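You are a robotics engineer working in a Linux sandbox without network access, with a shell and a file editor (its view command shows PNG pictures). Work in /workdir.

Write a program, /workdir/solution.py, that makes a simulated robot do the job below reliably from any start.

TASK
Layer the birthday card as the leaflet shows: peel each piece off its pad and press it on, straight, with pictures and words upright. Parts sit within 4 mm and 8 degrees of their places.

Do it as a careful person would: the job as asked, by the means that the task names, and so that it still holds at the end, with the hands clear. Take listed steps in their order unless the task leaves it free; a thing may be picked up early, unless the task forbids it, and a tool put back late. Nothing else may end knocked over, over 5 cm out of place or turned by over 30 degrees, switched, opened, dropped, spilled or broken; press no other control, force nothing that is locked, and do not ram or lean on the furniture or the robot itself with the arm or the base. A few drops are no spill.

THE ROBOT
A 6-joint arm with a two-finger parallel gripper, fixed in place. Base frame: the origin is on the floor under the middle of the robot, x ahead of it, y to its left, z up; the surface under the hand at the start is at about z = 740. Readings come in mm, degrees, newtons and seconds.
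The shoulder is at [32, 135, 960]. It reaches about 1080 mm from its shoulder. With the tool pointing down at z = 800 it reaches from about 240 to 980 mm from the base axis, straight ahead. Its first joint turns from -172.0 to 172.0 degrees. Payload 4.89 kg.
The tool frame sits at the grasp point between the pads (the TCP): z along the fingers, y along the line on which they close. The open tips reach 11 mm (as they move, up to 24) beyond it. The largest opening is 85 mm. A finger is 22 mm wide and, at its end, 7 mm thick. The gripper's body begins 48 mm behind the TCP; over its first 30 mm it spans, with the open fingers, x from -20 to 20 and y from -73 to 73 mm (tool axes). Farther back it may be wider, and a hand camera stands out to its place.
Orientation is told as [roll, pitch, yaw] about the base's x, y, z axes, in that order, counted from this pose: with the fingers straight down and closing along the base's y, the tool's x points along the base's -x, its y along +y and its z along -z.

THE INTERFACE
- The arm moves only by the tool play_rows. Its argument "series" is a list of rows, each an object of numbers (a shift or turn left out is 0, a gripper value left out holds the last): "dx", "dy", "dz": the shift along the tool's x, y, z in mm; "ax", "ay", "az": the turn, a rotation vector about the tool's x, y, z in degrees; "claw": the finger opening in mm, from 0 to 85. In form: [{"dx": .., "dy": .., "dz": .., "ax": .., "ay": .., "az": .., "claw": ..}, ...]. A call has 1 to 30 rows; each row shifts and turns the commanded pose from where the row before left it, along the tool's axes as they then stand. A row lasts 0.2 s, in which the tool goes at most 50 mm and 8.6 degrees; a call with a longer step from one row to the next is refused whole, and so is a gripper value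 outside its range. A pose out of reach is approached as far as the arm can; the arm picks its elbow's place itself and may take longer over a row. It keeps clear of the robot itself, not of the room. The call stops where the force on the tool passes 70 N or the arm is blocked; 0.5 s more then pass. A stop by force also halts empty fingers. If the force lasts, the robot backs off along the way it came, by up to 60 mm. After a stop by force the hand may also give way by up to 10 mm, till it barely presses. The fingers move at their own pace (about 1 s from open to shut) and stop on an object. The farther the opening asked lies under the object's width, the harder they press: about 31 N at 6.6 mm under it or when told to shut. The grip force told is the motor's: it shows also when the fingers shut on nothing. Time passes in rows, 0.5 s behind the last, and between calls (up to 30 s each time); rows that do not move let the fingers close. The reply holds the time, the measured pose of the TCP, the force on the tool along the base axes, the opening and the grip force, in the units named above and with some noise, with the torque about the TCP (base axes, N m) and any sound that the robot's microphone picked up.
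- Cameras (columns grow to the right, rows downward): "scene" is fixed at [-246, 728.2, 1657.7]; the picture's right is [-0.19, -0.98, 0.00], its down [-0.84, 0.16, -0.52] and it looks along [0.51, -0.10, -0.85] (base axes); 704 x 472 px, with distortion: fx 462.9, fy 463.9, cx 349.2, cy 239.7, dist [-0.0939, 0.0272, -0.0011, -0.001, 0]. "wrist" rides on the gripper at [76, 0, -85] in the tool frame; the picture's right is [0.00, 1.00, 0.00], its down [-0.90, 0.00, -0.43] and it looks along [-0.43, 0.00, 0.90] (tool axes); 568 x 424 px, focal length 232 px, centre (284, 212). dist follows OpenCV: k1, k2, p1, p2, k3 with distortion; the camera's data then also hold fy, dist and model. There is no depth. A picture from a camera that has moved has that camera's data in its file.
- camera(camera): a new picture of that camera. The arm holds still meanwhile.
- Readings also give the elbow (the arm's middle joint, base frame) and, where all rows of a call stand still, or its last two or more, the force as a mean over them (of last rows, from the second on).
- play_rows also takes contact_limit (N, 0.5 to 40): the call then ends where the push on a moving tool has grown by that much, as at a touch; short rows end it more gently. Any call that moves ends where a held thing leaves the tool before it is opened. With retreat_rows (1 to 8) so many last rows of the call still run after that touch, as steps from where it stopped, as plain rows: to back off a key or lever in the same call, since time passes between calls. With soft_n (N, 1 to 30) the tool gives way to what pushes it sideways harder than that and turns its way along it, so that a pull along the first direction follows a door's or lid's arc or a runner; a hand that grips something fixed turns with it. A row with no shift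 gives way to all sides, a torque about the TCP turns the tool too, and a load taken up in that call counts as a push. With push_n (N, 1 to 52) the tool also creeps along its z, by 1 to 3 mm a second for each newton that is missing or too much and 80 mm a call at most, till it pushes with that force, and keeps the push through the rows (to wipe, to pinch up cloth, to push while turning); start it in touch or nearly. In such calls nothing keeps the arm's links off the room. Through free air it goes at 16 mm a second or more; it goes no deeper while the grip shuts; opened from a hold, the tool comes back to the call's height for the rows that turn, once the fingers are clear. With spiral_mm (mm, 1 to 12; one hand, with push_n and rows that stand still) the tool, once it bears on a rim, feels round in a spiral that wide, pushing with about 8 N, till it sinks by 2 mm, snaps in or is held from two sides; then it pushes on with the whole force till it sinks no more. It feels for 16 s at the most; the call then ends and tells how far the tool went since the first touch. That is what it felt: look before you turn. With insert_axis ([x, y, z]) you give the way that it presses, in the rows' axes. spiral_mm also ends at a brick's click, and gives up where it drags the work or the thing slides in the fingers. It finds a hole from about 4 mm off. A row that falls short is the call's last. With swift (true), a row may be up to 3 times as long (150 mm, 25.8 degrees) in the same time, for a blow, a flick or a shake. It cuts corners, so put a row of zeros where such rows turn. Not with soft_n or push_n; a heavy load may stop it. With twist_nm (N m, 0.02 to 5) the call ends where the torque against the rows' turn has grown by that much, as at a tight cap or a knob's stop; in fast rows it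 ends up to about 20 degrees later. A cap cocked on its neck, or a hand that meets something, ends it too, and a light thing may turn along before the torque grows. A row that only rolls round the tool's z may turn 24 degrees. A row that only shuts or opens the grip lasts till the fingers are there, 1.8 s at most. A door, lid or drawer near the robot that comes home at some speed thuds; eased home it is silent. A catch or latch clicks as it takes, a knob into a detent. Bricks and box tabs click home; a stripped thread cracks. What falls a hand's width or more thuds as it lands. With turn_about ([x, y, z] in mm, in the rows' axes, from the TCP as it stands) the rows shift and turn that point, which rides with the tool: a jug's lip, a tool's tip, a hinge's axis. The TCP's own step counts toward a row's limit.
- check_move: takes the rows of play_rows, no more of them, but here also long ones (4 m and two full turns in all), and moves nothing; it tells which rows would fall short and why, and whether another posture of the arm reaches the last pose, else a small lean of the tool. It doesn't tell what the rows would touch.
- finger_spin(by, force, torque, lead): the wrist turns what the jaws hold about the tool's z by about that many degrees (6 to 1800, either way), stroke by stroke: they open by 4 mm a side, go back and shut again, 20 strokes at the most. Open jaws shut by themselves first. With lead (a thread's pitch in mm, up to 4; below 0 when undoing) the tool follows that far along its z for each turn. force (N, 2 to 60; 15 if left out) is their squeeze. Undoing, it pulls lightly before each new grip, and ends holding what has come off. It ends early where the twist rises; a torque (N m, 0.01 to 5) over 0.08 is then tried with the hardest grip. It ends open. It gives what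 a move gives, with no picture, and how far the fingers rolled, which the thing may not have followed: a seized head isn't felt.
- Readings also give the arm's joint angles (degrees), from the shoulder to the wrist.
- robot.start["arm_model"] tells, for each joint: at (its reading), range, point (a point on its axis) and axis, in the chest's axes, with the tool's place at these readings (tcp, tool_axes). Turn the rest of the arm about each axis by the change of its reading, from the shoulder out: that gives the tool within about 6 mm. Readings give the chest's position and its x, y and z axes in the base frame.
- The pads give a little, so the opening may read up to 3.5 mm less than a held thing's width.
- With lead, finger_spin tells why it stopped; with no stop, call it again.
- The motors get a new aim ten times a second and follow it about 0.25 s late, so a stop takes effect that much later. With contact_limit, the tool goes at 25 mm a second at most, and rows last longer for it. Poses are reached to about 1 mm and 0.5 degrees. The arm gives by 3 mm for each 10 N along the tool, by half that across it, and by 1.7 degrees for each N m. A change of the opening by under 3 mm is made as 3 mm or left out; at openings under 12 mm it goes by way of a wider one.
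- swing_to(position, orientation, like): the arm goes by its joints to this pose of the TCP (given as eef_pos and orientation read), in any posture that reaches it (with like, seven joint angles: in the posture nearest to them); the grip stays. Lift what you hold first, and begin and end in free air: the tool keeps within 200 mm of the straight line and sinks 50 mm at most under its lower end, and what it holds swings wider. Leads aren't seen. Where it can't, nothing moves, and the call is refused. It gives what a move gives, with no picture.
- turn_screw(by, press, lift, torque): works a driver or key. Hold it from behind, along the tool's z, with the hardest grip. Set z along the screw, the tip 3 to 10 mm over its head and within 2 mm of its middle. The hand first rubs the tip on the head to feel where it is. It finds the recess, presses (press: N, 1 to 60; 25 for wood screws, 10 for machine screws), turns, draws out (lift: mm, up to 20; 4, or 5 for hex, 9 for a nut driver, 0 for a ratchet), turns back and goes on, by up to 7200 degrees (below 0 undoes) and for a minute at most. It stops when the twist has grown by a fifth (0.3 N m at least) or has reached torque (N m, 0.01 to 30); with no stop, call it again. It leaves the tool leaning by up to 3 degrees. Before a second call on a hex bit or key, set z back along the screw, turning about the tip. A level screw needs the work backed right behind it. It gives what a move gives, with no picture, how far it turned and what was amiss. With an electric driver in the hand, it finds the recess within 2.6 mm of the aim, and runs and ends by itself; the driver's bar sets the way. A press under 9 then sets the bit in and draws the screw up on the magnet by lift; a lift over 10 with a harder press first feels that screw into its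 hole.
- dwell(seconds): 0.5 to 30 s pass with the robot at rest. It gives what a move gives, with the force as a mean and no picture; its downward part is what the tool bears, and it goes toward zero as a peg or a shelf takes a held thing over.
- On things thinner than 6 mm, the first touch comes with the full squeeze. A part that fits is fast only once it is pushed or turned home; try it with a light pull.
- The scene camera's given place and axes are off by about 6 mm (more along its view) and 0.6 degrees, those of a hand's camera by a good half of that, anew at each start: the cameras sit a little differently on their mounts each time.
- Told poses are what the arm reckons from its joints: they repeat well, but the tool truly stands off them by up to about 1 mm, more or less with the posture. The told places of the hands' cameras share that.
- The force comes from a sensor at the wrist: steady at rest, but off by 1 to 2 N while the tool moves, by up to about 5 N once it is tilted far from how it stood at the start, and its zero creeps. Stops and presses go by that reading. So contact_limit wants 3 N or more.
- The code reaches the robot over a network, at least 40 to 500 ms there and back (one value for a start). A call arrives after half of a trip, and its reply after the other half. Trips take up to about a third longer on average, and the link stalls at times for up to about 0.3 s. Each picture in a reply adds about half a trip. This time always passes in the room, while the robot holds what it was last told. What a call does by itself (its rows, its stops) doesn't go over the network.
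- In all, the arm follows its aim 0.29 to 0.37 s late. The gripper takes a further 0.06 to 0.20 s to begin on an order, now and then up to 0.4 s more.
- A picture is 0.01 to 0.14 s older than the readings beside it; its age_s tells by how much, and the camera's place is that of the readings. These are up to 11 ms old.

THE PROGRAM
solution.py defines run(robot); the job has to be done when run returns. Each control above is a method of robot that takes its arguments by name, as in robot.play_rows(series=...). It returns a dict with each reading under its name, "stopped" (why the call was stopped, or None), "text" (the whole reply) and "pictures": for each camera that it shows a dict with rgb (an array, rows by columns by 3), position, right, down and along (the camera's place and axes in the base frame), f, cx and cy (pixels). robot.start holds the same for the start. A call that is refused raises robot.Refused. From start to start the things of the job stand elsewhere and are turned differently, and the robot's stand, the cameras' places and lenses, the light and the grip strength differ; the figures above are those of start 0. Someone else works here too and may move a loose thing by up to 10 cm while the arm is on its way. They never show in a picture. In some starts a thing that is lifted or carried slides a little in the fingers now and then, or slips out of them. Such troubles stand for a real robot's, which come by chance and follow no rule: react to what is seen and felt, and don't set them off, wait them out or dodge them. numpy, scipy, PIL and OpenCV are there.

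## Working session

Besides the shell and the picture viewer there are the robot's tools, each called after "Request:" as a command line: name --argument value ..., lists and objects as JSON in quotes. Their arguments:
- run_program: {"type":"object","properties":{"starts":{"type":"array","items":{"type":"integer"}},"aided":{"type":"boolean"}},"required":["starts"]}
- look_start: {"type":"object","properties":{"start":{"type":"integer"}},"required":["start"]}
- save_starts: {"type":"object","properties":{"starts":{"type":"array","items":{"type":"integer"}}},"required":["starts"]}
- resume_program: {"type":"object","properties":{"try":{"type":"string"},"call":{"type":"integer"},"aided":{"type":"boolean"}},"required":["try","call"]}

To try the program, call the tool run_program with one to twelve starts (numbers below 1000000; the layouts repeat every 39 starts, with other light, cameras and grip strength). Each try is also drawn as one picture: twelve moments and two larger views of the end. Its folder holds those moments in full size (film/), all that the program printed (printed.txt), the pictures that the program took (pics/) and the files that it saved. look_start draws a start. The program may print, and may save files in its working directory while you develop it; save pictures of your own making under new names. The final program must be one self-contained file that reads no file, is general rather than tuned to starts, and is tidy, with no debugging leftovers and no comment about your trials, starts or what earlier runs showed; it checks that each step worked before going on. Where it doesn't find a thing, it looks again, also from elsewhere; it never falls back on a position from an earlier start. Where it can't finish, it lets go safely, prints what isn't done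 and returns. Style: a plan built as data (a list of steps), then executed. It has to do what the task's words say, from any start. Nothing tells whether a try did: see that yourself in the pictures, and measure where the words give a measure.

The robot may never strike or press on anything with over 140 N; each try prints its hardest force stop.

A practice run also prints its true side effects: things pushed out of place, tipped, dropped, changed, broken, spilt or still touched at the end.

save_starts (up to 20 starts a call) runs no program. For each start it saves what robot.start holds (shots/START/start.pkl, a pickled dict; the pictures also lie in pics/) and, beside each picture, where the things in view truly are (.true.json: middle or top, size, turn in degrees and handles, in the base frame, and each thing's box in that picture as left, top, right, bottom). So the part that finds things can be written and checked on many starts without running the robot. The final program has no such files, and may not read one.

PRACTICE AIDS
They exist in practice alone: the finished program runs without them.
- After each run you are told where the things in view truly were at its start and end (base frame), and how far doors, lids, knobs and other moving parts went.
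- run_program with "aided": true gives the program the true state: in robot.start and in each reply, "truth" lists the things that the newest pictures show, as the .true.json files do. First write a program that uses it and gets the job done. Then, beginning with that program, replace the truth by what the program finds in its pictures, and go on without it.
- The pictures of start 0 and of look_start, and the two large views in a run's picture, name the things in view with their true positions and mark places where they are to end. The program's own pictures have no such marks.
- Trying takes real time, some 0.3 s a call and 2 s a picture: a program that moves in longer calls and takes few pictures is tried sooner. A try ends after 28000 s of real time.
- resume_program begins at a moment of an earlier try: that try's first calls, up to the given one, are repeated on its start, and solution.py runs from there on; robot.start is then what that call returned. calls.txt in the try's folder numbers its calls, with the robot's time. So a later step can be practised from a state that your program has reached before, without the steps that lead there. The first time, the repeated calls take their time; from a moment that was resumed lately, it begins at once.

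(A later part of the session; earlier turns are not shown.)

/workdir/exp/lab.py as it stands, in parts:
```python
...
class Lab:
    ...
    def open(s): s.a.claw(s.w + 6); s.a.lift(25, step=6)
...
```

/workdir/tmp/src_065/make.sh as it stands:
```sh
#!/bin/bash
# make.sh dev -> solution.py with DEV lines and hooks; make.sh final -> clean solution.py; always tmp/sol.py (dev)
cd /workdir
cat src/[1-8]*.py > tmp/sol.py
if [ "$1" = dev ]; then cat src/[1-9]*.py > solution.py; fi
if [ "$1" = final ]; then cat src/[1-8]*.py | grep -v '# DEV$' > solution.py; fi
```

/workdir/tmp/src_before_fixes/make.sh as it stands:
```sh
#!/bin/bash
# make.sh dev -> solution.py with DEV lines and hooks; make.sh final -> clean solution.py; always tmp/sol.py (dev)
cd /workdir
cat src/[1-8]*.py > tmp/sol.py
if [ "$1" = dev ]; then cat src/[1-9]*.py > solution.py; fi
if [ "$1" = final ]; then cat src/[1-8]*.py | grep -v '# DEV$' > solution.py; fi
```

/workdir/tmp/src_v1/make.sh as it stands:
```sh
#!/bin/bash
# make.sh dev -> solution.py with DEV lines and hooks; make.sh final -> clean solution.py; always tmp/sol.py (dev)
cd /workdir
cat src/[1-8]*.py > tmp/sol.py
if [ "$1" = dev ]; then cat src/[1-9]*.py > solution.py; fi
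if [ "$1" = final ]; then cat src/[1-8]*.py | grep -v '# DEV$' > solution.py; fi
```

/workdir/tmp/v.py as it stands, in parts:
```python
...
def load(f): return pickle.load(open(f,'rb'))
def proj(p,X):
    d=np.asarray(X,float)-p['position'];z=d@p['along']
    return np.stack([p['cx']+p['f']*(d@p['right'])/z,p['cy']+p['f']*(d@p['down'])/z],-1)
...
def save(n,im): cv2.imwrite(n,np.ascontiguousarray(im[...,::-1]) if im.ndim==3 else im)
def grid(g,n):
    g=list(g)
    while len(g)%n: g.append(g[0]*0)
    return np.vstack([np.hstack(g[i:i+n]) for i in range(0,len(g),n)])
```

```bash
cd /workdir && cat src/40_see.py; cat src/9*.py; cat tmp/drops.sh; cat tmp/ed.py
```

```text
# Pictures.

FINGER_ROW = 232
TONE_FLOOR = 12
TONE_MIX = np.float32([[1 / 3, 1 / 3, 1 / 3], [1, -1, 0], [0.5, 0.5, -1]])


class View:
    """A picture as brightness, redness and yellowness on a log scale, with its camera's data."""

    def __init__(self, picture, on_wrist):
        self.picture = picture
        self.mount, self.gain = np.zeros(6), np.ones(3)
        self.last_row = FINGER_ROW if on_wrist else picture["rgb"].shape[0] - 2
        self.tones = tones(cv2.GaussianBlur(picture["rgb"].astype(np.float32), (0, 0), 0.6))

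    def camera(self):
        """The camera's place and axes, corrected by the error of its mount."""
        axes = np.array([self.picture[key] for key in ("right", "down", "along")], float).T
        place = self.picture["position"] + axes @ self.mount[:3]
        return place, axes @ turn(self.mount[3:], 1.0)

    def pixels(self, points):
        place, axes = self.camera()
        ray = (points - place) @ axes
        flat = ray[..., :2] / np.maximum(ray[..., 2:], 1.0)
        k1, k2 = self.picture.get("dist", (0.0, 0.0))[:2]
        if k1 or k2:
            r2 = np.minimum((flat ** 2).sum(-1, keepdims=True), 1.5)
            flat = flat * (1 + k1 * r2 + k2 * r2 ** 2)
        f = self.picture["f"]
        return flat * [f, self.picture.get("fy", f)] + [self.picture["cx"], self.picture["cy"]]

    def points(self, pixels, z):
        """Where the wrist camera's rays through these pixels meet the level z."""
        place, axes = self.camera()
        flat = (pixels - [self.picture["cx"], self.picture["cy"]]) / self.picture["f"]
        rays = (spatial(flat) + UP) @ axes.T
        return place + rays * (z - place[2]) / rays[:, 2:]

    def sample(self, points):
        """The tones at points of the room, and which of those points are in clear view."""
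        pixels = self.pixels(points).astype(np.float32)
        seen = (pixels >= 1).all(-1) & (pixels <= [self.tones.shape[1] - 2, self.last_row]).all(-1)
        rows = np.resize(pixels, (-(-seen.size // 4096), 4096, 2))
        found = cv2.remap(self.tones, rows, None, cv2.INTER_LINEAR, borderMode=cv2.BORDER_REPLICATE)
        return found.reshape(-1, 3)[:seen.size].reshape(*seen.shape, 3), seen

    def balance(self, card):
        """Finds the gain of each colour, going by the green of the board."""
        points = lattice(*np.divide(BOARD_SIZE, 2) - 10, 6.0) + BOARD_MIDDLE
        found, seen = self.sample(card.world(points[~within(points, PLATE_SIZE)]) + BOARD_TOP * UP)
        found = found[seen]
        if len(found) > 30:
            greener = found[found[:, 1] <= np.percentile(found[:, 1], 70)]
            logs = np.linalg.solve(TONE_MIX, np.median(greener, axis=0))
            self.gain = (np.exp(logs) - TONE_FLOOR) / BOARD_GREEN

    def washes_out(self, kind):
        """Whether the picture is too bright to tell a pale piece from the card."""
        colour = self.gain * kind.colour
        return not kind.marks and colour.min() > 190 and colour.max() > 245


def tones(rgb):
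    return np.log(np.asarray(rgb, np.float32) + TONE_FLOOR) @ TONE_MIX.T


def board_drawing(points):
    """The tones of the bare board at flat points about the card's middle."""
    drawing = np.empty((*points.shape[:-1], 3), np.float32)
    drawing[:] = tones(TABLE_GREY)
    for middle, size, colour in ((BOARD_MIDDLE, BOARD_SIZE, BOARD_GREEN),
                                 (0.0, PLATE_SIZE, BLACK), (0.0, CARD_SIZE, WHITE)):
        drawing[within(points - middle, size)] = tones(colour)
    return drawing


def find_board(view):
    """The card's rough pose, from the best match of the whole board anywhere in reach, or None."""
    step, level = 8.0, TABLE_Z - TABLE_TOP
    room, patch = spatial(lattice(1500, 1500, step)) + level * UP, lattice(500, 500, step)
    image, seen = view.sample(room)
    seen, margin = seen.astype(np.float32), len(patch) // 2
    best, found = 0.4, None

    def total(values, kernel):
        return cv2.matchTemplate(values, kernel, cv2.TM_CCORR)

    for yaw in np.arange(-180.0, 180.0, 5.0):
        points = patch @ turn(UP, yaw)[:2, :2]
        mask = within(points - BOARD_MIDDLE, np.add(BOARD_SIZE, 64)).astype(np.float32)
        drawing = board_drawing(points)
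        count, score = np.maximum(total(seen, mask), 1.0), 0.0
        for channel in (0, 1):
            a, b = image[..., channel], drawing[..., channel]
            sum_a, sum_b = total(a * seen, mask), total(seen, b * mask)
            spread_a = total(a * a * seen, mask) - sum_a ** 2 / count
            spread_b = total(seen, b * b * mask) - sum_b ** 2 / count
            shared = total(a * seen, b * mask) - sum_a * sum_b / count
            score += shared / np.sqrt(np.maximum(spread_a, 2.0) * np.maximum(spread_b, 2.0)) / 2
        score *= np.minimum(1.0, count / (0.6 * mask.sum()))
        row, column = np.unravel_index(score.argmax(), score.shape)
        if score[row, column] > best:
            best, found = score[row, column], Pose(room[row + margin, column + margin], yaw)
    DEBUG['board'] = best  # DEV
    return found


def card_edges(view, card, span):
    """Where white steps to dark within span of the card's rim: pixels, rim points and normals."""
    points, normals = rim(box(*CARD_SIZE), 160)
    step = 0.25
    ways = np.arange(-span - 2.5, span + 2.5, step)
    found, seen = view.sample(card.world(points[:, None] + normals[:, None] * ways[:, None]))
    taps = np.arange(-10, 11)
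    kernel = -np.sign(taps) * np.exp(-(taps / 6.0) ** 2)
    fall = cv2.filter2D(np.exp(found[..., 0]), -1, kernel[None] / kernel[:10].sum())
    fall = fall[:, 10:-10] * seen[:, :-20] * seen[:, 20:]
    peak = fall.argmax(1)
    clear = (fall.max(1) > 35) & (peak > 0) & (peak < fall.shape[1] - 1)
    edges = card.world(points + normals * ways[10 + peak, None])
    return view.pixels(edges[clear]), points[clear], normals[clear]


def edge_gaps(view, card, edges):
    """How far the edges seen lie outside the card's rim; a side that faces the camera adds to it."""
    pixels, points, normals = edges
    eye = card.local(view.camera()[0])
    facing = np.maximum(((eye[:2] - points) * normals).sum(1), 0) / eye[2]
    gaps = ((card.local(view.points(pixels, card.at[2]))[:, :2] - points) * normals).sum(1)
    return gaps + facing * PLATE_TOP / 2


def fit_card(views, card, spans=(6.0, 2.5), doubts=(5.0, 5.0, 3.0)):
    """The card's pose from its edges near where they are expected, or None.

    doubts tells how far x, y and the turn may be off. With seven more, for the height and for the
    shift and tilt of the camera's mount, those are fitted too, and the views keep that mount.
    """
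    mount, x = views[0].mount, np.zeros(len(doubts))

    def moved(x):
        x = np.r_[x, np.zeros(10 - len(x))]
        for view in views:
            view.mount = mount + x[4:]
        return Pose(card.at + x[[0, 1, 3]], card.yaw + x[2])

    def gaps(x):
        pose = moved(x)
        return np.concatenate([edge_gaps(view, pose, seen) for view, seen in zip(views, edges)])

    for span in spans:
        edges = [card_edges(view, moved(x), span) for view in views]
        x = least_squares(lambda x: np.r_[gaps(x), x / doubts], x,
                          loss="soft_l1", f_scale=0.2 * span).x
    sound = np.abs(gaps(x)) < 0.6 * spans[-1]
    DEBUG['card'] = (len(sound), sound.sum(), np.std(gaps(x)[sound]) if sound.any() else 0)  # DEV
    return moved(x) if sound.sum() >= max(25 * len(views), 0.7 * len(sound)) else None


def features(view, points, kind, step):
    """Per pixel: the likeness to each of a kind's colours, then two numbers for an edge's way."""
    image, seen = view.sample(points)
    soft, layers = cv2.GaussianBlur(image, (0, 0), max(0.3, 0.6 / step)), []
    for colour in (kind.colour, *(colour for _, colour in kind.marks)):
        tone = tones(np.minimum(view.gain * colour, 255))
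        slack = [0.45, 0.05, 0.07] + np.array([0, 0.2, 0.3]) * np.hypot(*tones(colour)[1:])
        layers.append(np.exp(-0.5 * (((soft - tone) / slack) ** 2).sum(-1)))
    sharp = cv2.GaussianBlur(image * np.float32([1, 2, 1.5]), (0, 0), 0.8)
    gy, gx = np.gradient(sharp, axis=(0, 1))
    slope = gx + 1j * gy
    strongest = cv2.dilate((np.abs(slope) ** 2).sum(-1), np.ones((5, 5)))
    way = (slope ** 2).sum(-1) / (strongest + 0.02 ** 2)
    layers += [cv2.GaussianBlur(part, (0, 0), 0.7) for part in (way.real, way.imag)]
    return [(layer * seen).astype(np.float32) for layer in layers]


def stencil(kind, yaw, step):
    """The weights that features have for a piece turned by yaw."""
    half = int((kind.radius + 4) / step) + 1
    spin = turn(UP, yaw)[:2, :2].T
    regions = np.zeros((2 * half + 1, 2 * half + 1), np.uint8)
    shapes = (kind.outline, *(shape for shape, _ in kind.marks))
    for index, shape in enumerate(shapes):
        corners = np.round((shape @ spin / step + half) * 16).astype(np.int32)
        cv2.fillPoly(regions, [corners], index + 1, shift=4)
    inside = regions > 0
    around = cv2.dilate(regions, np.ones((2 * round(3 / step) + 1,) * 2)).astype(bool) & ~inside
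    layers = [0.55 * (regions == index + 1) / inside.sum() for index in range(len(shapes))]
    layers[0] -= 0.25 * around / around.sum()
    points, normals = rim(kind.outline, 400)
    columns, rows = np.round(points @ spin / step + half).astype(int).T
    way = (normals @ spin @ [1, 1j]) ** 2
    for weights in (way.real, way.imag):
        layers.append(np.zeros(regions.shape))
        np.add.at(layers[-1], (rows, columns), 0.65 * weights / len(points))
    return [layer.astype(np.float32) for layer in layers]


def match(view, kind, near, span, yaws, step, taken=()):
    """The score and pose of a kind's best match within span of a pose, away from taken places."""
    half = int((kind.radius + 4) / step) + 1
    points = near.world(lattice(*np.add(span, half * step), step))
    layers = features(view, points, kind, step)
    points = points[half:-half, half:-half]
    free = np.ones(points.shape[:2], bool)
    for place in taken:
        free &= np.linalg.norm((points - place)[..., :2], axis=-1) > 0.65 * kind.size.max()
    best = (0.0, near)
    for yaw in yaws:
        score = free * sum(cv2.matchTemplate(layer, weights, cv2.TM_CCORR)
                           for layer, weights in zip(layers, stencil(kind, yaw, step)))
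        peak = np.unravel_index(score.argmax(), score.shape)
        if score[peak] > best[0]:
            best = (float(score[peak]), Pose(points[peak], near.yaw + yaw, near.tilt))
    return best


def spot(view, kind, near, span, swing=180.0, taken=()):
    """Matches a kind coarsely, turned by up to swing either way, and then finely.

    A match right at the expected pose wins unless another is clearly better.
    """
    def yaws(limit, step):
        notch = np.degrees(step / kind.radius)
        count = int(min(limit, kind.symmetry / 2) / notch)
        return notch * np.arange(-count, count + 1)

    def refined(pose):
        return match(view, kind, pose, (2.5, 2.5), yaws(np.degrees(2.6 / kind.radius), 0.5), 0.5, taken)

    expected = refined(near)
    other = refined(match(view, kind, near, span, yaws(swing, 2.5), 1.5, taken)[1])
    lead = min(0.05, 0.01 * distance(other[1].at, expected[1].at))
    return other if other[0] > expected[0] + lead else expected


def bulk_level(views, kind, near):
    """The height at which the views' rays through the middle of a strongly coloured piece meet."""
    points, hue = near.world(lattice(*kind.size / 2 + 8, 0.5)), tones(kind.colour)[1:]
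    across, eyes = [], []
    for view in views:
        found = view.sample(points)[0][..., 1:] - tones(view.gain * 100)[1:]
        coloured = points[found @ hue > 0.55 * hue @ hue]
        if not len(coloured):
            raise Trouble("it doesn't lie in its place")
        eye = view.camera()[0]
        ray = coloured.mean(0) - eye
        across.append(np.eye(3) - np.outer(ray, ray) / (ray @ ray))
        eyes.append(across[-1] @ eye)
    return np.linalg.solve(sum(across), sum(eyes))[2]


# ---- dev hooks (never in the final file)
import pickle, re, time
_run = run
class Proxy:
    def __init__(s, r): s.r = r; s.start = r.start; s.Refused = r.Refused; s.truth = r.start.get('truth'); s.n = 0; s.tag = ''; s.hook = None
    def check_move(s, **k): return s.r.check_move(**k)
    def play_rows(s, **k):
        r = s.hook(s, k) if s.hook else None
        r = r or s.r.play_rows(**k); s.truth = r.get('truth') or s.truth; return r
    def camera(s, camera):
        r = s.r.camera(camera=camera); s.truth = r.get('truth'); j = DEBUG['job']
        pickle.dump(dict(pic=r['pictures'][camera], truth=s.truth, mount=j.mount, card=j.card and (j.card.at, j.card.yaw), last={k: v for k, v in j.arm.reading.items() if k not in ('pictures', 'truth')}), open(f'{s.n:03d}_{s.tag}.pkl', 'wb')); s.n += 1
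        return r
def fmt(x):
    if isinstance(x, (float, np.floating)): return '%.2f' % x if abs(x) < 1 else '%.1f' % x
    if isinstance(x, (list, tuple, np.ndarray)): return '[' + ' '.join(fmt(y) for y in x) + ']'
    return str(x)
def log(*a):
    t = ' '.join(fmt(x) for x in a); open('log.txt', 'a').write(t + '\n')
    if str(a[0]).isupper(): print(DEBUG['robot'].tag, t)
def true_of(part, at):
    T = [t for t in DEBUG['robot'].truth or [] if part.kind.name.split()[0] in t['name']]
    return min(T, key=lambda t: distance(t['centre'], at)) if T else None
def seen(tag, job, part, score, pose):
    t = true_of(part, pose.at); p = job.place(part)
    log(tag, 'pic', DEBUG['robot'].n - 1, score, 'vs place', p.local(pose.at), wrap(pose.yaw - p.yaw), *(('vs truth', (pose.at - t['centre']) @ job.card.axes, wrap(pose.yaw - t['yaw']), 'tilt', t['tilt']) if t else ()))
def step(job, st):
    r = DEBUG['robot']; r.tag = st.action.__name__ + ('_%d' % job.parts.index(st.part) if st.part else ''); log('--', r.tag, st.part or '', job.arm.reading['t'], 'cpu', time.process_time())
    if 'inject' in globals(): inject(job, st)
def run(robot):
    DEBUG.update(robot=Proxy(robot), log=log, seen=seen, step=step)
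    if 'before' in globals(): before()
    _run(DEBUG['robot'])
    if 'after' in globals(): after(DEBUG['job'])
TILT = False
def report(job, tag):
    r = DEBUG['robot']; r.tag = tag; job.look(job.card.at, job.card.yaw + 90, 200, 70)
    T = r.truth; c = [t for t in T if 'blank' in t['name']][0]; C = Pose(np.array(c['centre']), c['yaw']); out = []; worst = [0, 0]
    for i, p in enumerate(job.parts):
        if INJECT and i not in INJECT.get('only', [i]) or p.stage == 0 and job.parts[i - 1].stage == 0: continue
        t = true_of(p, C.world(p.place))
        if not t: out.append((str(p), None)); continue
        e = distance(t['centre'], C.world(p.place)); y = abs(wrap(t['yaw'] - c['yaw'], p.front.symmetry or 1e-9)); z = t['foot_top_z'][0] - c['foot_top_z'][1] - p.place[2] + p.kind.face
        worst = [max(worst[0], e), max(worst[1], y)]
        if e > 3 or y > 5 or t['tilt'] > 2 or abs(z) > 1.1: out.append((str(p), e, y, t['tilt'], z))
    log('END', 'worst', worst, 'card tilt', c['tilt'], out)
def after(job):
    r = DEBUG['robot']; a = job.arm
    if not r.truth: return
    p = job.parts[11]
    if p.stage == 2 and not p.strayed: p.strayed = True; r.tag = 'inspect'; job.inspect(p)
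    report(job, 'end')
    if not TILT or any(p.stage < 2 for p in job.parts): return
    def rel():
        c = [t for t in r.truth if 'blank' in t['name']][0]
        return c['tilt'], sum(1 for t in r.truth if t['name'].split()[-1] not in ('board', 'leaflet', 'blank')), [t['name'] for t in r.truth if t['name'].split()[-1] not in ('board', 'leaflet') and abs(t['tilt'] - c['tilt']) > 3]
    at = job.parts[2].pose.at + (tip_reach(56) - 3.2) * UP; R = job.card.axes @ FINGERS_DOWN
    job.travel(at + 30 * UP, R, claw=62); a.move(at, step=3, rest=1); a.settle(at); a.claw(59, 53)
    a.lift(5, step=2); a.lift(150, step=15); r.tag = 'up'; job.view()
    a.move(a.at, turn(job.card.axes[:, 0], 75) @ a.axes, rest=8); log('TILT', *rel())
INJECT = dict(parts=range(14), n=1)
if INJECT:
    TRIES = 6 + INJECT['n']
    _rng = np.random.default_rng(); _count = Counter()
    def flip(job, p):
        if p.front is BOW: job.peel(p); job.hover(p, Pose(p.pad.at, job.card.yaw - 90)); job.let_go(); job.locate(p)
        job.tip_over(p); job.locate(p); log('flipped', p.face_down, true_of(p, p.pose.at)['tilt'])
    def inject(job, st):
        r = DEBUG['robot']; r.hook = None
        if st.action is Job.turn_up and INJECT.get('flip') and st.part.front.back and not _count[st.part]:
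            _count[st.part] = 1; flip(job, st.part)
        if st.action is not Job.carry: return
        i = job.parts.index(st.part)
        if i not in INJECT['parts'] or _count[i] >= INJECT['n']: return
        _count[i] += 1
        def hook(s, k):
            s.hook = None; rows = [dict(x) for x in k['series']]; n = int(_rng.integers(0, max(1, len(rows) - 2)))
            rows = (rows + [{'dz': 0.0}] * 4)[:n + 3]
            for x in rows[n:]: x['claw'] = job.hold.width + 6
            rep = s.r.play_rows(series=rows); rep = dict(s.r.play_rows(series=[{'dz': 0.0}] * 2))
            s.truth = s.r.camera(camera='wrist').get('truth'); t = true_of(st.part, rep['eef_pos'])
            log('drop', i, t and (job.card.local(t['centre']), wrap(t['yaw'] - job.card.yaw), t['tilt']))
            rep['stopped'] = 'the held thing left the tool'; return rep
        r.hook = hook
    _print = print
    def print(*a):
        if 'slipped out' not in str(a[0]) and not ('only' in INJECT and 'Not done' in str(a[0])): _print(*a)
    if 'only' in INJECT:
        _make_plan = make_plan
        def make_plan(job): return [s for s in _make_plan(job) if not s.part or job.parts.index(s.part) in INJECT['only']]
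for d in runs/$1_*; do echo; echo -n $d; grep -E "^(drop|locate|tip|fail|bulk|insp)" $d/log.txt | awk '/^drop/{printf "\n%s", $0} /^tip/{printf "\nTIP"} /^bulk/{printf " BULK %s %s",$2,$3} /^insp/{printf "(t%s)",$NF} /^fail/{if($0!~/slipped/)printf " FAIL(%s %s %s)",$3,$4,$5} /^locate/{printf " %s%s/t%s", ($1=="locate"?"":"B"), $4, $NF}' | cut -c1-220; done
A, J, S, K, PL = 'src/50_arm.py', 'src/60_job.py', 'src/40_see.py', 'src/20_kit.py', 'src/70_plan.py'
def sub(path, old, new):
    s = open(path).read(); assert s.count(old) == 1, (path, old, s.count(old)); open(path, 'w').write(s.replace(old, new))
def between(path, a, b, new):
    s = open(path).read(); i = s.index(a); j = s.index(b, i); open(path, 'w').write(s[:i] + new + s[j:])
```

```bash
cd /workdir && src/make.sh dev && head -1 src/92_inject.py && python3 -c "import ast;ast.parse(open('solution.py').read())" && cat tmp/hard.py
```

```text
INJECT = dict(parts=range(14), n=1)
import sys,glob,re
for d in sorted(glob.glob(f'runs/{sys.argv[1]}_*')):
    blocks=open(d+'/log.txt').read().split('\ndrop ')[1:]
    for b in blocks:
        L=b.split('\n'); 
        if sum(l.startswith('fail') for l in L)<2: continue
        print(d[-7:],'drop',L[0]); n=0; loc=hold=grip=''
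        for l in L:
            if l.startswith('locate'): loc=l.split()[3]+' '+l.split('vs truth')[-1]
            if l.startswith('hold'): hold=l[4:]; grip=''
            if l.startswith('stop') and 'force' in l: grip+='stop '
            if l.startswith('grip'): grip+=l
            if l.startswith('fail') and 'slipped' not in l:
                n+=1
                if n<=int(sys.argv[2]): print('    ',loc,'|',hold,'|',grip,'|',l[5:25])
```

Request:
run_program --starts '[13,18,19,24]' --aided true

```text
start 13: the program ran to its end; ended at 672 s after 445 calls; force stops 0; side effects: none; picture: runs/066_start13/film.png
truly, at the start (base frame, mm): floral mat middle [145.0, 718.0, 766.0], turned -45.0 degrees; dandelion tile middle [216.0, 788.0, 766.0], turned -45.0 degrees; floral mat middle [87.0, 776.0, 766.0], turned -45.0 degrees; dandelion tile middle [158.0, 846.0, 766.0], turned -45.0 degrees; floral mat middle [29.0, 834.0, 766.0], turned -45.0 degrees; dandelion tile middle [100.0, 904.0, 766.0], turned -45.0 degrees; mug topper middle [519.0, 484.0, 766.0], turned -45.0 degrees; purple butterfly topper middle [463.0, 541.0, 766.0], turned -45.0 degrees; yellow butterfly topper middle [576.0, 428.0, 766.0], turned -45.0 degrees; champagne foil strip middle [329.0, 760.0, 766.0], turned -45.0 degrees; sentiment strip middle [435.0, 654.0, 766.0], turned -45.0 degrees; paper rose middle [392.0, 470.0, 769.0], turned -45.0 degrees; paper rose middle [435.0, 428.0, 769.0], turned -45.0 degrees; resin bow middle [491.0, 371.0, 768.0], turned -45.0 degrees
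truly, at the end (base frame, mm): floral mat middle [329.0, 574.0, 763.0], turned -47.0 degrees; dandelion tile middle [329.0, 574.0, 767.0], turned -45.0 degrees; floral mat middle [288.0, 613.0, 763.0], turned -45.0 degrees; dandelion tile middle [289.0, 613.0, 767.0], turned -45.0 degrees; floral mat middle [248.0, 655.0, 763.0], turned -45.0 degrees; dandelion tile middle [249.0, 653.0, 767.0], turned -45.0 degrees; mug topper middle [383.0, 561.0, 762.0], turned -45.0 degrees; purple butterfly topper middle [245.0, 649.0, 771.0], turned -45.0 degrees; yellow butterfly topper middle [576.0, 428.0, 766.0], turned -45.0 degrees; champagne foil strip middle [329.0, 760.0, 766.0], turned -45.0 degrees; sentiment strip middle [435.0, 654.0, 766.0], turned -45.0 degrees; paper rose middle [392.0, 470.0, 769.0], turned -45.0 degrees; paper rose middle [435.0, 428.0, 769.0], turned -45.0 degrees; resin bow middle [491.0, 371.0, 768.0], turned -45.0 degrees; penciled card blank middle [280.0, 604.0, 760.0], turned -45.0 degrees; card making board middle [318.0, 643.0, 752.0], turned -45.0 degrees
carry_0 SLID 0.00 3.8
unstick failed on the dandelion tile for (56, 12): it pulled off the floral mat for (0, 12)
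peel failed on the mug for (0, 12): the fingers can't get at it
peel failed on the mug for (0, 12): the fingers can't get at it
peel failed on the mug for (0, 12): the fingers can't get at it
peel failed on the mug for (0, 12): the fingers can't get at it
peel failed on the mug for (0, 12): the fingers can't get at it
peel failed on the mug for (0, 12): the fingers can't get at it
Not done: the mug for (0, 12); the yellow butterfly for (56, 6); the foil strip for (0, -41); the sentiment strip for (0, -41); the bow for (0, 52); the rose for (-73, -41); the rose for (73, -41)
end END worst [107.6 2.0] card tilt 0 [[the floral mat for (-56, 12) 3.0 0.00 0 0.00] [the mug for (0, 12) 107.6 0.00 5 -11.0]]

start 18: the program ran to its end; ended at 970 s after 628 calls; force stops 0; side effects: none; picture: runs/066_start18/film.png
truly, at the start (base frame, mm): floral mat middle [110.0, 753.0, 766.0], turned -45.0 degrees; dandelion tile middle [180.0, 824.0, 766.0], turned -45.0 degrees; floral mat middle [52.0, 811.0, 766.0], turned -45.0 degrees; dandelion tile middle [122.0, 882.0, 766.0], turned -45.0 degrees; floral mat middle [-6.0, 869.0, 766.0], turned -45.0 degrees; dandelion tile middle [64.0, 940.0, 766.0], turned -45.0 degrees; mug topper middle [484.0, 520.0, 766.0], turned -45.0 degrees; purple butterfly topper middle [428.0, 576.0, 766.0], turned -45.0 degrees; yellow butterfly topper middle [541.0, 463.0, 766.0], turned -45.0 degrees; champagne foil strip middle [293.0, 795.0, 766.0], turned -45.0 degrees; sentiment strip middle [400.0, 689.0, 766.0], turned -45.0 degrees; paper rose middle [357.0, 506.0, 769.0], turned -45.0 degrees; paper rose middle [400.0, 463.0, 769.0], turned -45.0 degrees; resin bow middle [456.0, 407.0, 768.0], turned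 -45.0 degrees; penciled card blank middle [244.0, 640.0, 760.0], turned -45.0 degrees; card making board middle [283.0, 679.0, 752.0], turned -45.0 degrees
truly, at the end (base frame, mm): floral mat middle [292.0, 610.0, 763.0], turned -45.0 degrees; dandelion tile middle [292.0, 609.0, 767.0], turned -45.0 degrees; floral mat middle [255.0, 648.0, 763.0], turned -45.0 degrees; dandelion tile middle [253.0, 649.0, 767.0], turned -45.0 degrees; floral mat middle [213.0, 690.0, 763.0], turned -45.0 degrees; dandelion tile middle [212.0, 689.0, 767.0], turned -45.0 degrees; mug topper middle [254.0, 649.0, 771.0], turned -47.0 degrees; purple butterfly topper middle [209.0, 685.0, 771.0], turned -45.0 degrees; yellow butterfly topper middle [287.0, 605.0, 771.0], turned -45.0 degrees; champagne foil strip middle [256.0, 699.0, 765.0], turned -46.0 degrees; sentiment strip middle [400.0, 689.0, 766.0], turned -45.0 degrees; paper rose middle [357.0, 506.0, 769.0], turned -45.0 degrees; paper rose middle [400.0, 463.0, 769.0], turned -45.0 degrees; resin bow middle [456.0, 407.0, 768.0], turned -45.0 degrees; penciled card blank middle [244.0, 641.0, 760.0], turned -45.0 degrees; card making board middle [283.0, 679.0, 752.0], turned -45.0 degrees
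peel failed on the floral mat for (56, 12): the fingers didn't close on it
unstick failed on the dandelion tile for (0, 12): it pulled off the floral mat for (-56, 12)
peel failed on the dandelion tile for (-56, 12): it stayed behind
peel failed on the foil strip for (0, -41): the fingers didn't close on it
peel failed on the foil strip for (0, -41): the fingers didn't close on it
peel failed on the foil strip for (0, -41): the fingers didn't close on it
peel failed on the foil strip for (0, -41): the fingers didn't close on it
peel failed on the foil strip for (0, -41): the fingers didn't close on it
peel failed on the foil strip for (0, -41): the fingers didn't close on it
Not done: the purple butterfly for (-56, 6); the mug for (0, 12); the yellow butterfly for (56, 6); the foil strip for (0, -41); the sentiment strip for (0, -41); the bow for (0, 52); the rose for (-73, -41); the rose for (73, -41)
end END worst [96.2 2.0] card tilt 0 [[the foil strip for (0, -41) 96.2 1.0 11 0.00]]

start 19: the program ran to its end; ended at 1240 s after 789 calls; force stops 0; side effects: none; picture: runs/066_start19/film.png
truly, at the start (base frame, mm): floral mat middle [110.0, 753.0, 766.0], turned -45.0 degrees; dandelion tile middle [180.0, 824.0, 766.0], turned -45.0 degrees; floral mat middle [52.0, 811.0, 766.0], turned -45.0 degrees; dandelion tile middle [122.0, 882.0, 766.0], turned -45.0 degrees; floral mat middle [-6.0, 869.0, 766.0], turned -45.0 degrees; dandelion tile middle [64.0, 940.0, 766.0], turned -45.0 degrees; mug topper middle [484.0, 520.0, 766.0], turned -45.0 degrees; purple butterfly topper middle [428.0, 576.0, 766.0], turned -45.0 degrees; yellow butterfly topper middle [541.0, 463.0, 766.0], turned -45.0 degrees; champagne foil strip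 middle [293.0, 795.0, 766.0], turned -45.0 degrees; sentiment strip middle [400.0, 689.0, 766.0], turned -45.0 degrees; paper rose middle [357.0, 506.0, 769.0], turned -45.0 degrees; paper rose middle [400.0, 463.0, 769.0], turned -45.0 degrees; resin bow middle [456.0, 407.0, 768.0], turned -45.0 degrees
truly, at the end (base frame, mm): floral mat middle [293.0, 609.0, 763.0], turned -45.0 degrees; dandelion tile middle [292.0, 611.0, 767.0], turned -45.0 degrees; floral mat middle [251.0, 650.0, 763.0], turned -44.0 degrees; dandelion tile middle [252.0, 650.0, 767.0], turned -45.0 degrees; floral mat middle [212.0, 689.0, 763.0], turned -45.0 degrees; dandelion tile middle [212.0, 689.0, 767.0], turned -45.0 degrees; mug topper middle [252.0, 648.0, 771.0], turned -46.0 degrees; purple butterfly topper middle [208.0, 685.0, 771.0], turned -46.0 degrees; yellow butterfly topper middle [288.0, 606.0, 771.0], turned -45.0 degrees; champagne foil strip middle [216.0, 611.0, 763.0], turned -45.0 degrees; sentiment strip middle [216.0, 612.0, 767.0], turned -45.0 degrees; paper rose middle [163.0, 663.0, 765.0], turned -45.0 degrees; paper rose middle [267.0, 560.0, 765.0], turned -48.0 degrees; resin bow middle [281.0, 678.0, 765.0], turned -45.0 degrees; penciled card blank middle [244.0, 641.0, 760.0], turned -45.0 degrees; card making board middle [283.0, 679.0, 752.0], turned -45.0 degrees
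peel failed on the floral mat for (0, 12): the fingers didn't close on it
peel failed on the floral mat for (0, 12): it stayed behind
carry_2 SLID -11.9 -3.8
confirm failed on the floral mat for (-56, 12): it doesn't lie in its place
peel failed on the bow for (0, 52): the fingers can't get at it
press_12 MOVED 8.0 0.46
The card is finished.
end END worst [1.6 1.0] card tilt 0 []

start 24: the program ran to its end; ended at 806 s after 443 calls; force stops 0; side effects: none; picture: runs/066_start24/film.png
truly, at the start (base frame, mm): floral mat middle [110.0, 753.0, 766.0], turned -45.0 degrees; dandelion tile middle [180.0, 824.0, 766.0], turned -45.0 degrees; floral mat middle [52.0, 811.0, 766.0], turned -45.0 degrees; dandelion tile middle [122.0, 882.0, 766.0], turned -45.0 degrees; floral mat middle [-6.0, 869.0, 766.0], turned -45.0 degrees; dandelion tile middle [64.0, 940.0, 766.0], turned -45.0 degrees; mug topper middle [484.0, 520.0, 766.0], turned -45.0 degrees; purple butterfly topper middle [428.0, 576.0, 766.0], turned -45.0 degrees; yellow butterfly topper middle [541.0, 463.0, 766.0], turned -45.0 degrees; champagne foil strip middle [293.0, 795.0, 766.0], turned -45.0 degrees; sentiment strip middle [400.0, 689.0, 766.0], turned -45.0 degrees; paper rose middle [357.0, 506.0, 769.0], turned -45.0 degrees; paper rose middle [400.0, 463.0, 769.0], turned -45.0 degrees; resin bow middle [456.0, 407.0, 768.0], turned -45.0 degrees; penciled card blank middle [244.0, 640.0, 760.0], turned -45.0 degrees; card making board middle [283.0, 679.0, 752.0], turned -45.0 degrees
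truly, at the end (base frame, mm): floral mat middle [295.0, 609.0, 763.0], turned -45.0 degrees; dandelion tile middle [293.0, 609.0, 767.0], turned -45.0 degrees; floral mat middle [254.0, 649.0, 763.0], turned -45.0 degrees; dandelion tile middle [253.0, 648.0, 767.0], turned -46.0 degrees; floral mat middle [216.0, 688.0, 763.0], turned -45.0 degrees; dandelion tile middle [214.0, 689.0, 767.0], turned -45.0 degrees; mug topper middle [334.0, 598.0, 766.0], turned -64.0 degrees; purple butterfly topper middle [210.0, 686.0, 771.0], turned -45.0 degrees; yellow butterfly topper middle [541.0, 463.0, 766.0], turned -45.0 degrees; champagne foil strip middle [295.0, 796.0, 766.0], turned -45.0 degrees; sentiment strip middle [400.0, 690.0, 766.0], turned -45.0 degrees; paper rose middle [357.0, 506.0, 769.0], turned -45.0 degrees; paper rose middle [400.0, 464.0, 769.0], turned -45.0 degrees; resin bow middle [456.0, 407.0, 768.0], turned -45.0 degrees; penciled card blank middle [245.0, 641.0, 760.0], turned -45.0 degrees; card making board middle [284.0, 680.0, 752.0], turned -45.0 degrees
unstick failed on the dandelion tile for (56, 12): it pulled off the floral mat for (56, 12)
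peel failed on the dandelion tile for (0, 12): the fingers didn't close on it
peel failed on the mug for (0, 12): the fingers didn't close on it
peel failed on the mug for (0, 12): the fingers didn't close on it
peel failed on the mug for (0, 12): the fingers can't get at it
peel failed on the mug for (0, 12): the fingers can't get at it
peel failed on the mug for (0, 12): the fingers can't get at it
peel failed on the mug for (0, 12): the fingers can't get at it
Not done: the mug for (0, 12); the yellow butterfly for (56, 6); the foil strip for (0, -41); the sentiment strip for (0, -41); the bow for (0, 52); the rose for (-73, -41); the rose for (73, -41)
end END worst [95.6 19.0] card tilt 0 [[the mug for (0, 12) 95.6 19.0 18 -13.0]]
```

```bash
cd /workdir; for s in 13 18 24; do echo == $s; awk '/^drop/{b=""} {b=b"\n"$0} END{print b}' runs/066_start$s/log.txt | grep -E "^(drop|locate|hold|grip|fail|drag|stop)" | head -24 | cut -c1-170; done; grep -h -E "^drag" runs/066_*/log.txt
```

```text
== 13
drop 7 [[103.0 41.8 0.74] 0.16 5]
stop the held thing left the tool [338.4 584.6 806.9]
fail it slipped out of the fingers
locate pic 75 0.64 vs place [105.0 30.3 -8.6] -0.32 vs truth [2.0 0.42 2.7] -0.48 tilt 5
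locate pic 76 0.63 vs place [104.5 29.8 -8.8] -0.32 vs truth [1.5 -0.09 2.4] -0.48 tilt 5
fail the fingers can't get at it
locate pic 78 0.64 vs place [104.1 30.5 -8.9] -0.32 vs truth [1.5 0.41 2.4] -0.48 tilt 5
fail the fingers can't get at it
locate pic 80 0.64 vs place [104.1 30.6 -8.9] -0.30 vs truth [1.5 0.42 2.4] -0.48 tilt 5
fail the fingers can't get at it
locate pic 82 0.65 vs place [104.0 30.3 -8.9] -0.33 vs truth [1.5 0.41 2.4] -0.48 tilt 5
fail the fingers can't get at it
locate pic 84 0.64 vs place [104.0 30.2 -8.8] -0.33 vs truth [1.5 0.42 2.4] -0.48 tilt 5
fail the fingers can't get at it
locate pic 86 0.64 vs place [104.1 29.8 -8.8] -0.33 vs truth [1.5 -0.06 2.4] -0.48 tilt 5
fail the fingers can't get at it
== 18
drop 9 [[-32.5 44.1 6.3] -1.1 30]
stop the held thing left the tool [227.8 645.3 809.4]
fail it slipped out of the fingers
locate pic 101 0.60 vs place [-37.7 87.4 6.0] -7.8 vs truth [-5.2 2.3 3.7] -6.7 tilt 30
locate pic 102 0.64 vs place [-42.9 86.9 6.0] -4.4 vs truth [-10.4 1.8 3.7] -3.3 tilt 30
hold [1.5 [17.4 0.00 16.7] 26 38.0] tilt 23.5
grip 19.5 0.10
fail the fingers didn't close on it
locate pic 104 0.80 vs place [-34.8 91.3 1.9] -0.07 vs truth [-3.5 1.2 1.6] 1.0 tilt 19
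hold [0.62 [66.7 0.00 18.2] 26 38.0] tilt 10.6
grip 19.5 0.00
fail the fingers didn't close on it
locate pic 106 0.86 vs place [-34.9 91.5 1.9] -0.49 vs truth [-3.4 0.27 3.6] 0.52 tilt 11
hold [-1.3 [66.7 0.00 18.2] 26 38.0] tilt 9.8
grip 20.1 0.00
fail the fingers didn't close on it
locate pic 108 0.85 vs place [-35.5 91.8 1.8] -0.29 vs truth [-3.4 0.71 3.5] 0.52 tilt 11
hold [-3.3 [66.7 0.00 18.2] 26 38.0] tilt 9.8
grip 20.1 0.00
fail the fingers didn't close on it
locate pic 110 0.85 vs place [-35.0 91.1 1.9] 0.19 vs truth [-3.4 0.19 3.6] 1.0 tilt 11
hold [-5.3 [66.7 0.00 18.2] 26 38.0] tilt 9.8
grip 20.1 0.00
fail the fingers didn't close on it
== 24
drop 7 [[88.4 37.7 4.7] -0.83 20]
stop the held thing left the tool [287.2 631.1 808.2]
fail it slipped out of the fingers
locate pic 75 0.52 vs place [89.2 26.7 -4.1] -4.5 vs truth [0.81 1.1 3.2] -3.7 tilt 20
locate pic 76 0.54 vs place [89.6 26.6 -4.4] -1.0 vs truth [1.3 0.93 2.8] -0.18 tilt 20
hold [-0.78 [0.00 3.1 18.4] 39 45.0] tilt 20.1
grip 33.2 0.40
fail the fingers didn't close on it
locate pic 78 0.57 vs place [92.4 23.2 -4.8] -9.2 vs truth [2.2 0.85 2.4] 1.6 tilt 19
hold [-1.5 [0.00 3.1 19.1] 39 51.0] tilt 17.4
grip 34.4 3.6
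fail the fingers didn't close on it
locate pic 80 0.57 vs place [94.2 21.2 -6.5] -17.2 vs truth [2.6 0.35 1.8] 1.3 tilt 18
fail the fingers can't get at it
locate pic 82 0.58 vs place [94.4 21.0 -6.5] -18.4 vs truth [3.1 0.19 1.7] 0.13 tilt 18
fail the fingers can't get at it
locate pic 84 0.60 vs place [94.2 21.8 -6.6] -18.4 vs truth [2.7 0.81 1.6] 0.13 tilt 18
fail the fingers can't get at it
locate pic 86 0.60 vs place [93.9 21.3 -6.5] -17.3 vs truth [2.5 0.32 1.7] 1.3 tilt 18
fail the fingers can't get at it
```

```bash
cd /workdir && cat tmp/v.py && cat tmp/t_way.py && ls runs/066_start13/*.pkl | sed -n 74,80p
```

```text
import pickle,glob,numpy as np,cv2
def load(f): return pickle.load(open(f,'rb'))
def proj(p,X):
    d=np.asarray(X,float)-p['position'];z=d@p['along']
    return np.stack([p['cx']+p['f']*(d@p['right'])/z,p['cy']+p['f']*(d@p['down'])/z],-1)
def ortho(p,c,u,v,w,h,s):
    a=(np.arange(int(w*s))+.5)/s-w/2;b=h/2-(np.arange(int(h*s))+.5)/s
    X=np.array(c,float)+a[None,:,None]*np.array(u)+b[:,None,None]*np.array(v)
    m=proj(p,X).astype(np.float32)
    return cv2.remap(p['rgb'],m[...,0],m[...,1],cv2.INTER_CUBIC)
def save(n,im): cv2.imwrite(n,np.ascontiguousarray(im[...,::-1]) if im.ndim==3 else im)
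def grid(g,n):
    g=list(g)
    while len(g)%n: g.append(g[0]*0)
    return np.vstack([np.hstack(g[i:i+n]) for i in range(0,len(g),n)])
import sys,time; sys.path.insert(0,'tmp')
from sol import *
class R: start=dict(eef_pos=[500,200,1000],orientation=[0,0,0])
SRC=[(-175,-15),(-257,-15),(-339,-15),(-175,85),(-257,85),(-339,85),(175,85),(255,85),(335,85),(-75,145),(75,145),(315,-15),(175,-15),(235,-15)]
j=Job(R()); j.card=Pose(np.array([0,0,761.]))
for i,p in enumerate(j.parts): p.pose=p.pad=Pose(j.card.world([*SRC[i],3+p.kind.face]))
for i,p in enumerate(j.parts):
    out='';t=time.time();L=distance(SRC[i],p.place)
    for f in np.arange(0,1,6/L):
        p.pose=j.resting(p,p.kind,Pose(j.card.world(np.add(SRC[i],f*(p.place[:2]-SRC[i])))))
        if j.handy(p,p.pose): out+='.' if p.pose.slope<3 else ','
        else:
            w=None if p.front.back else j.way_out(p); b=max(h.spare for h in j.grasps(p,p.pose,LEANS))
            out+=('d' if len(w)<9 else 'D') if w else ('o' if b>=0 else '?' if b>-1.5 else 'X')
    print(i,out,round(time.time()-t)); p.pose=j.place(p); p.stage=Stage.DONE
runs/066_start13/073_confirm_6.pkl
runs/066_start13/074_locate_7.pkl
runs/066_start13/075_locate_7.pkl
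runs/066_start13/076_locate_7.pkl
runs/066_start13/077_locate_7.pkl
runs/066_start13/078_locate_7.pkl
runs/066_start13/079_locate_7.pkl
```

```bash
cd /workdir && cat > tmp/show.py <<'E'
import sys,glob; sys.path.insert(0,'tmp')
from v import *
g=[]
for a in sys.argv[1:]:
    r,n,name=a.split(':'); d=load(glob.glob(f'runs/{r}/{int(n):03d}_*.pkl')[0]); p=d['pic']
    T=[t for t in d['truth'] if name in t['name']]; t=min(T,key=lambda t:np.linalg.norm(proj(p,t['centre'])-[284,140]))
    c=proj(p,t['centre']).astype(int); im=cv2.copyMakeBorder(p['rgb'],120,120,120,120,0)[c[1]+30:c[1]+210,c[0]+10:c[0]+230]
    g.append(cv2.resize(im,None,fx=2.2,fy=2.2,interpolation=cv2.INTER_CUBIC))
save('tmp/a.png',grid(g,3))
E
python3 tmp/show.py 066_start13:76:mug 066_start18:102:foil 066_start18:106:foil 066_start24:76:mug 066_start24:78:mug 066_start24:82:mug
```

```text
(no output)
```

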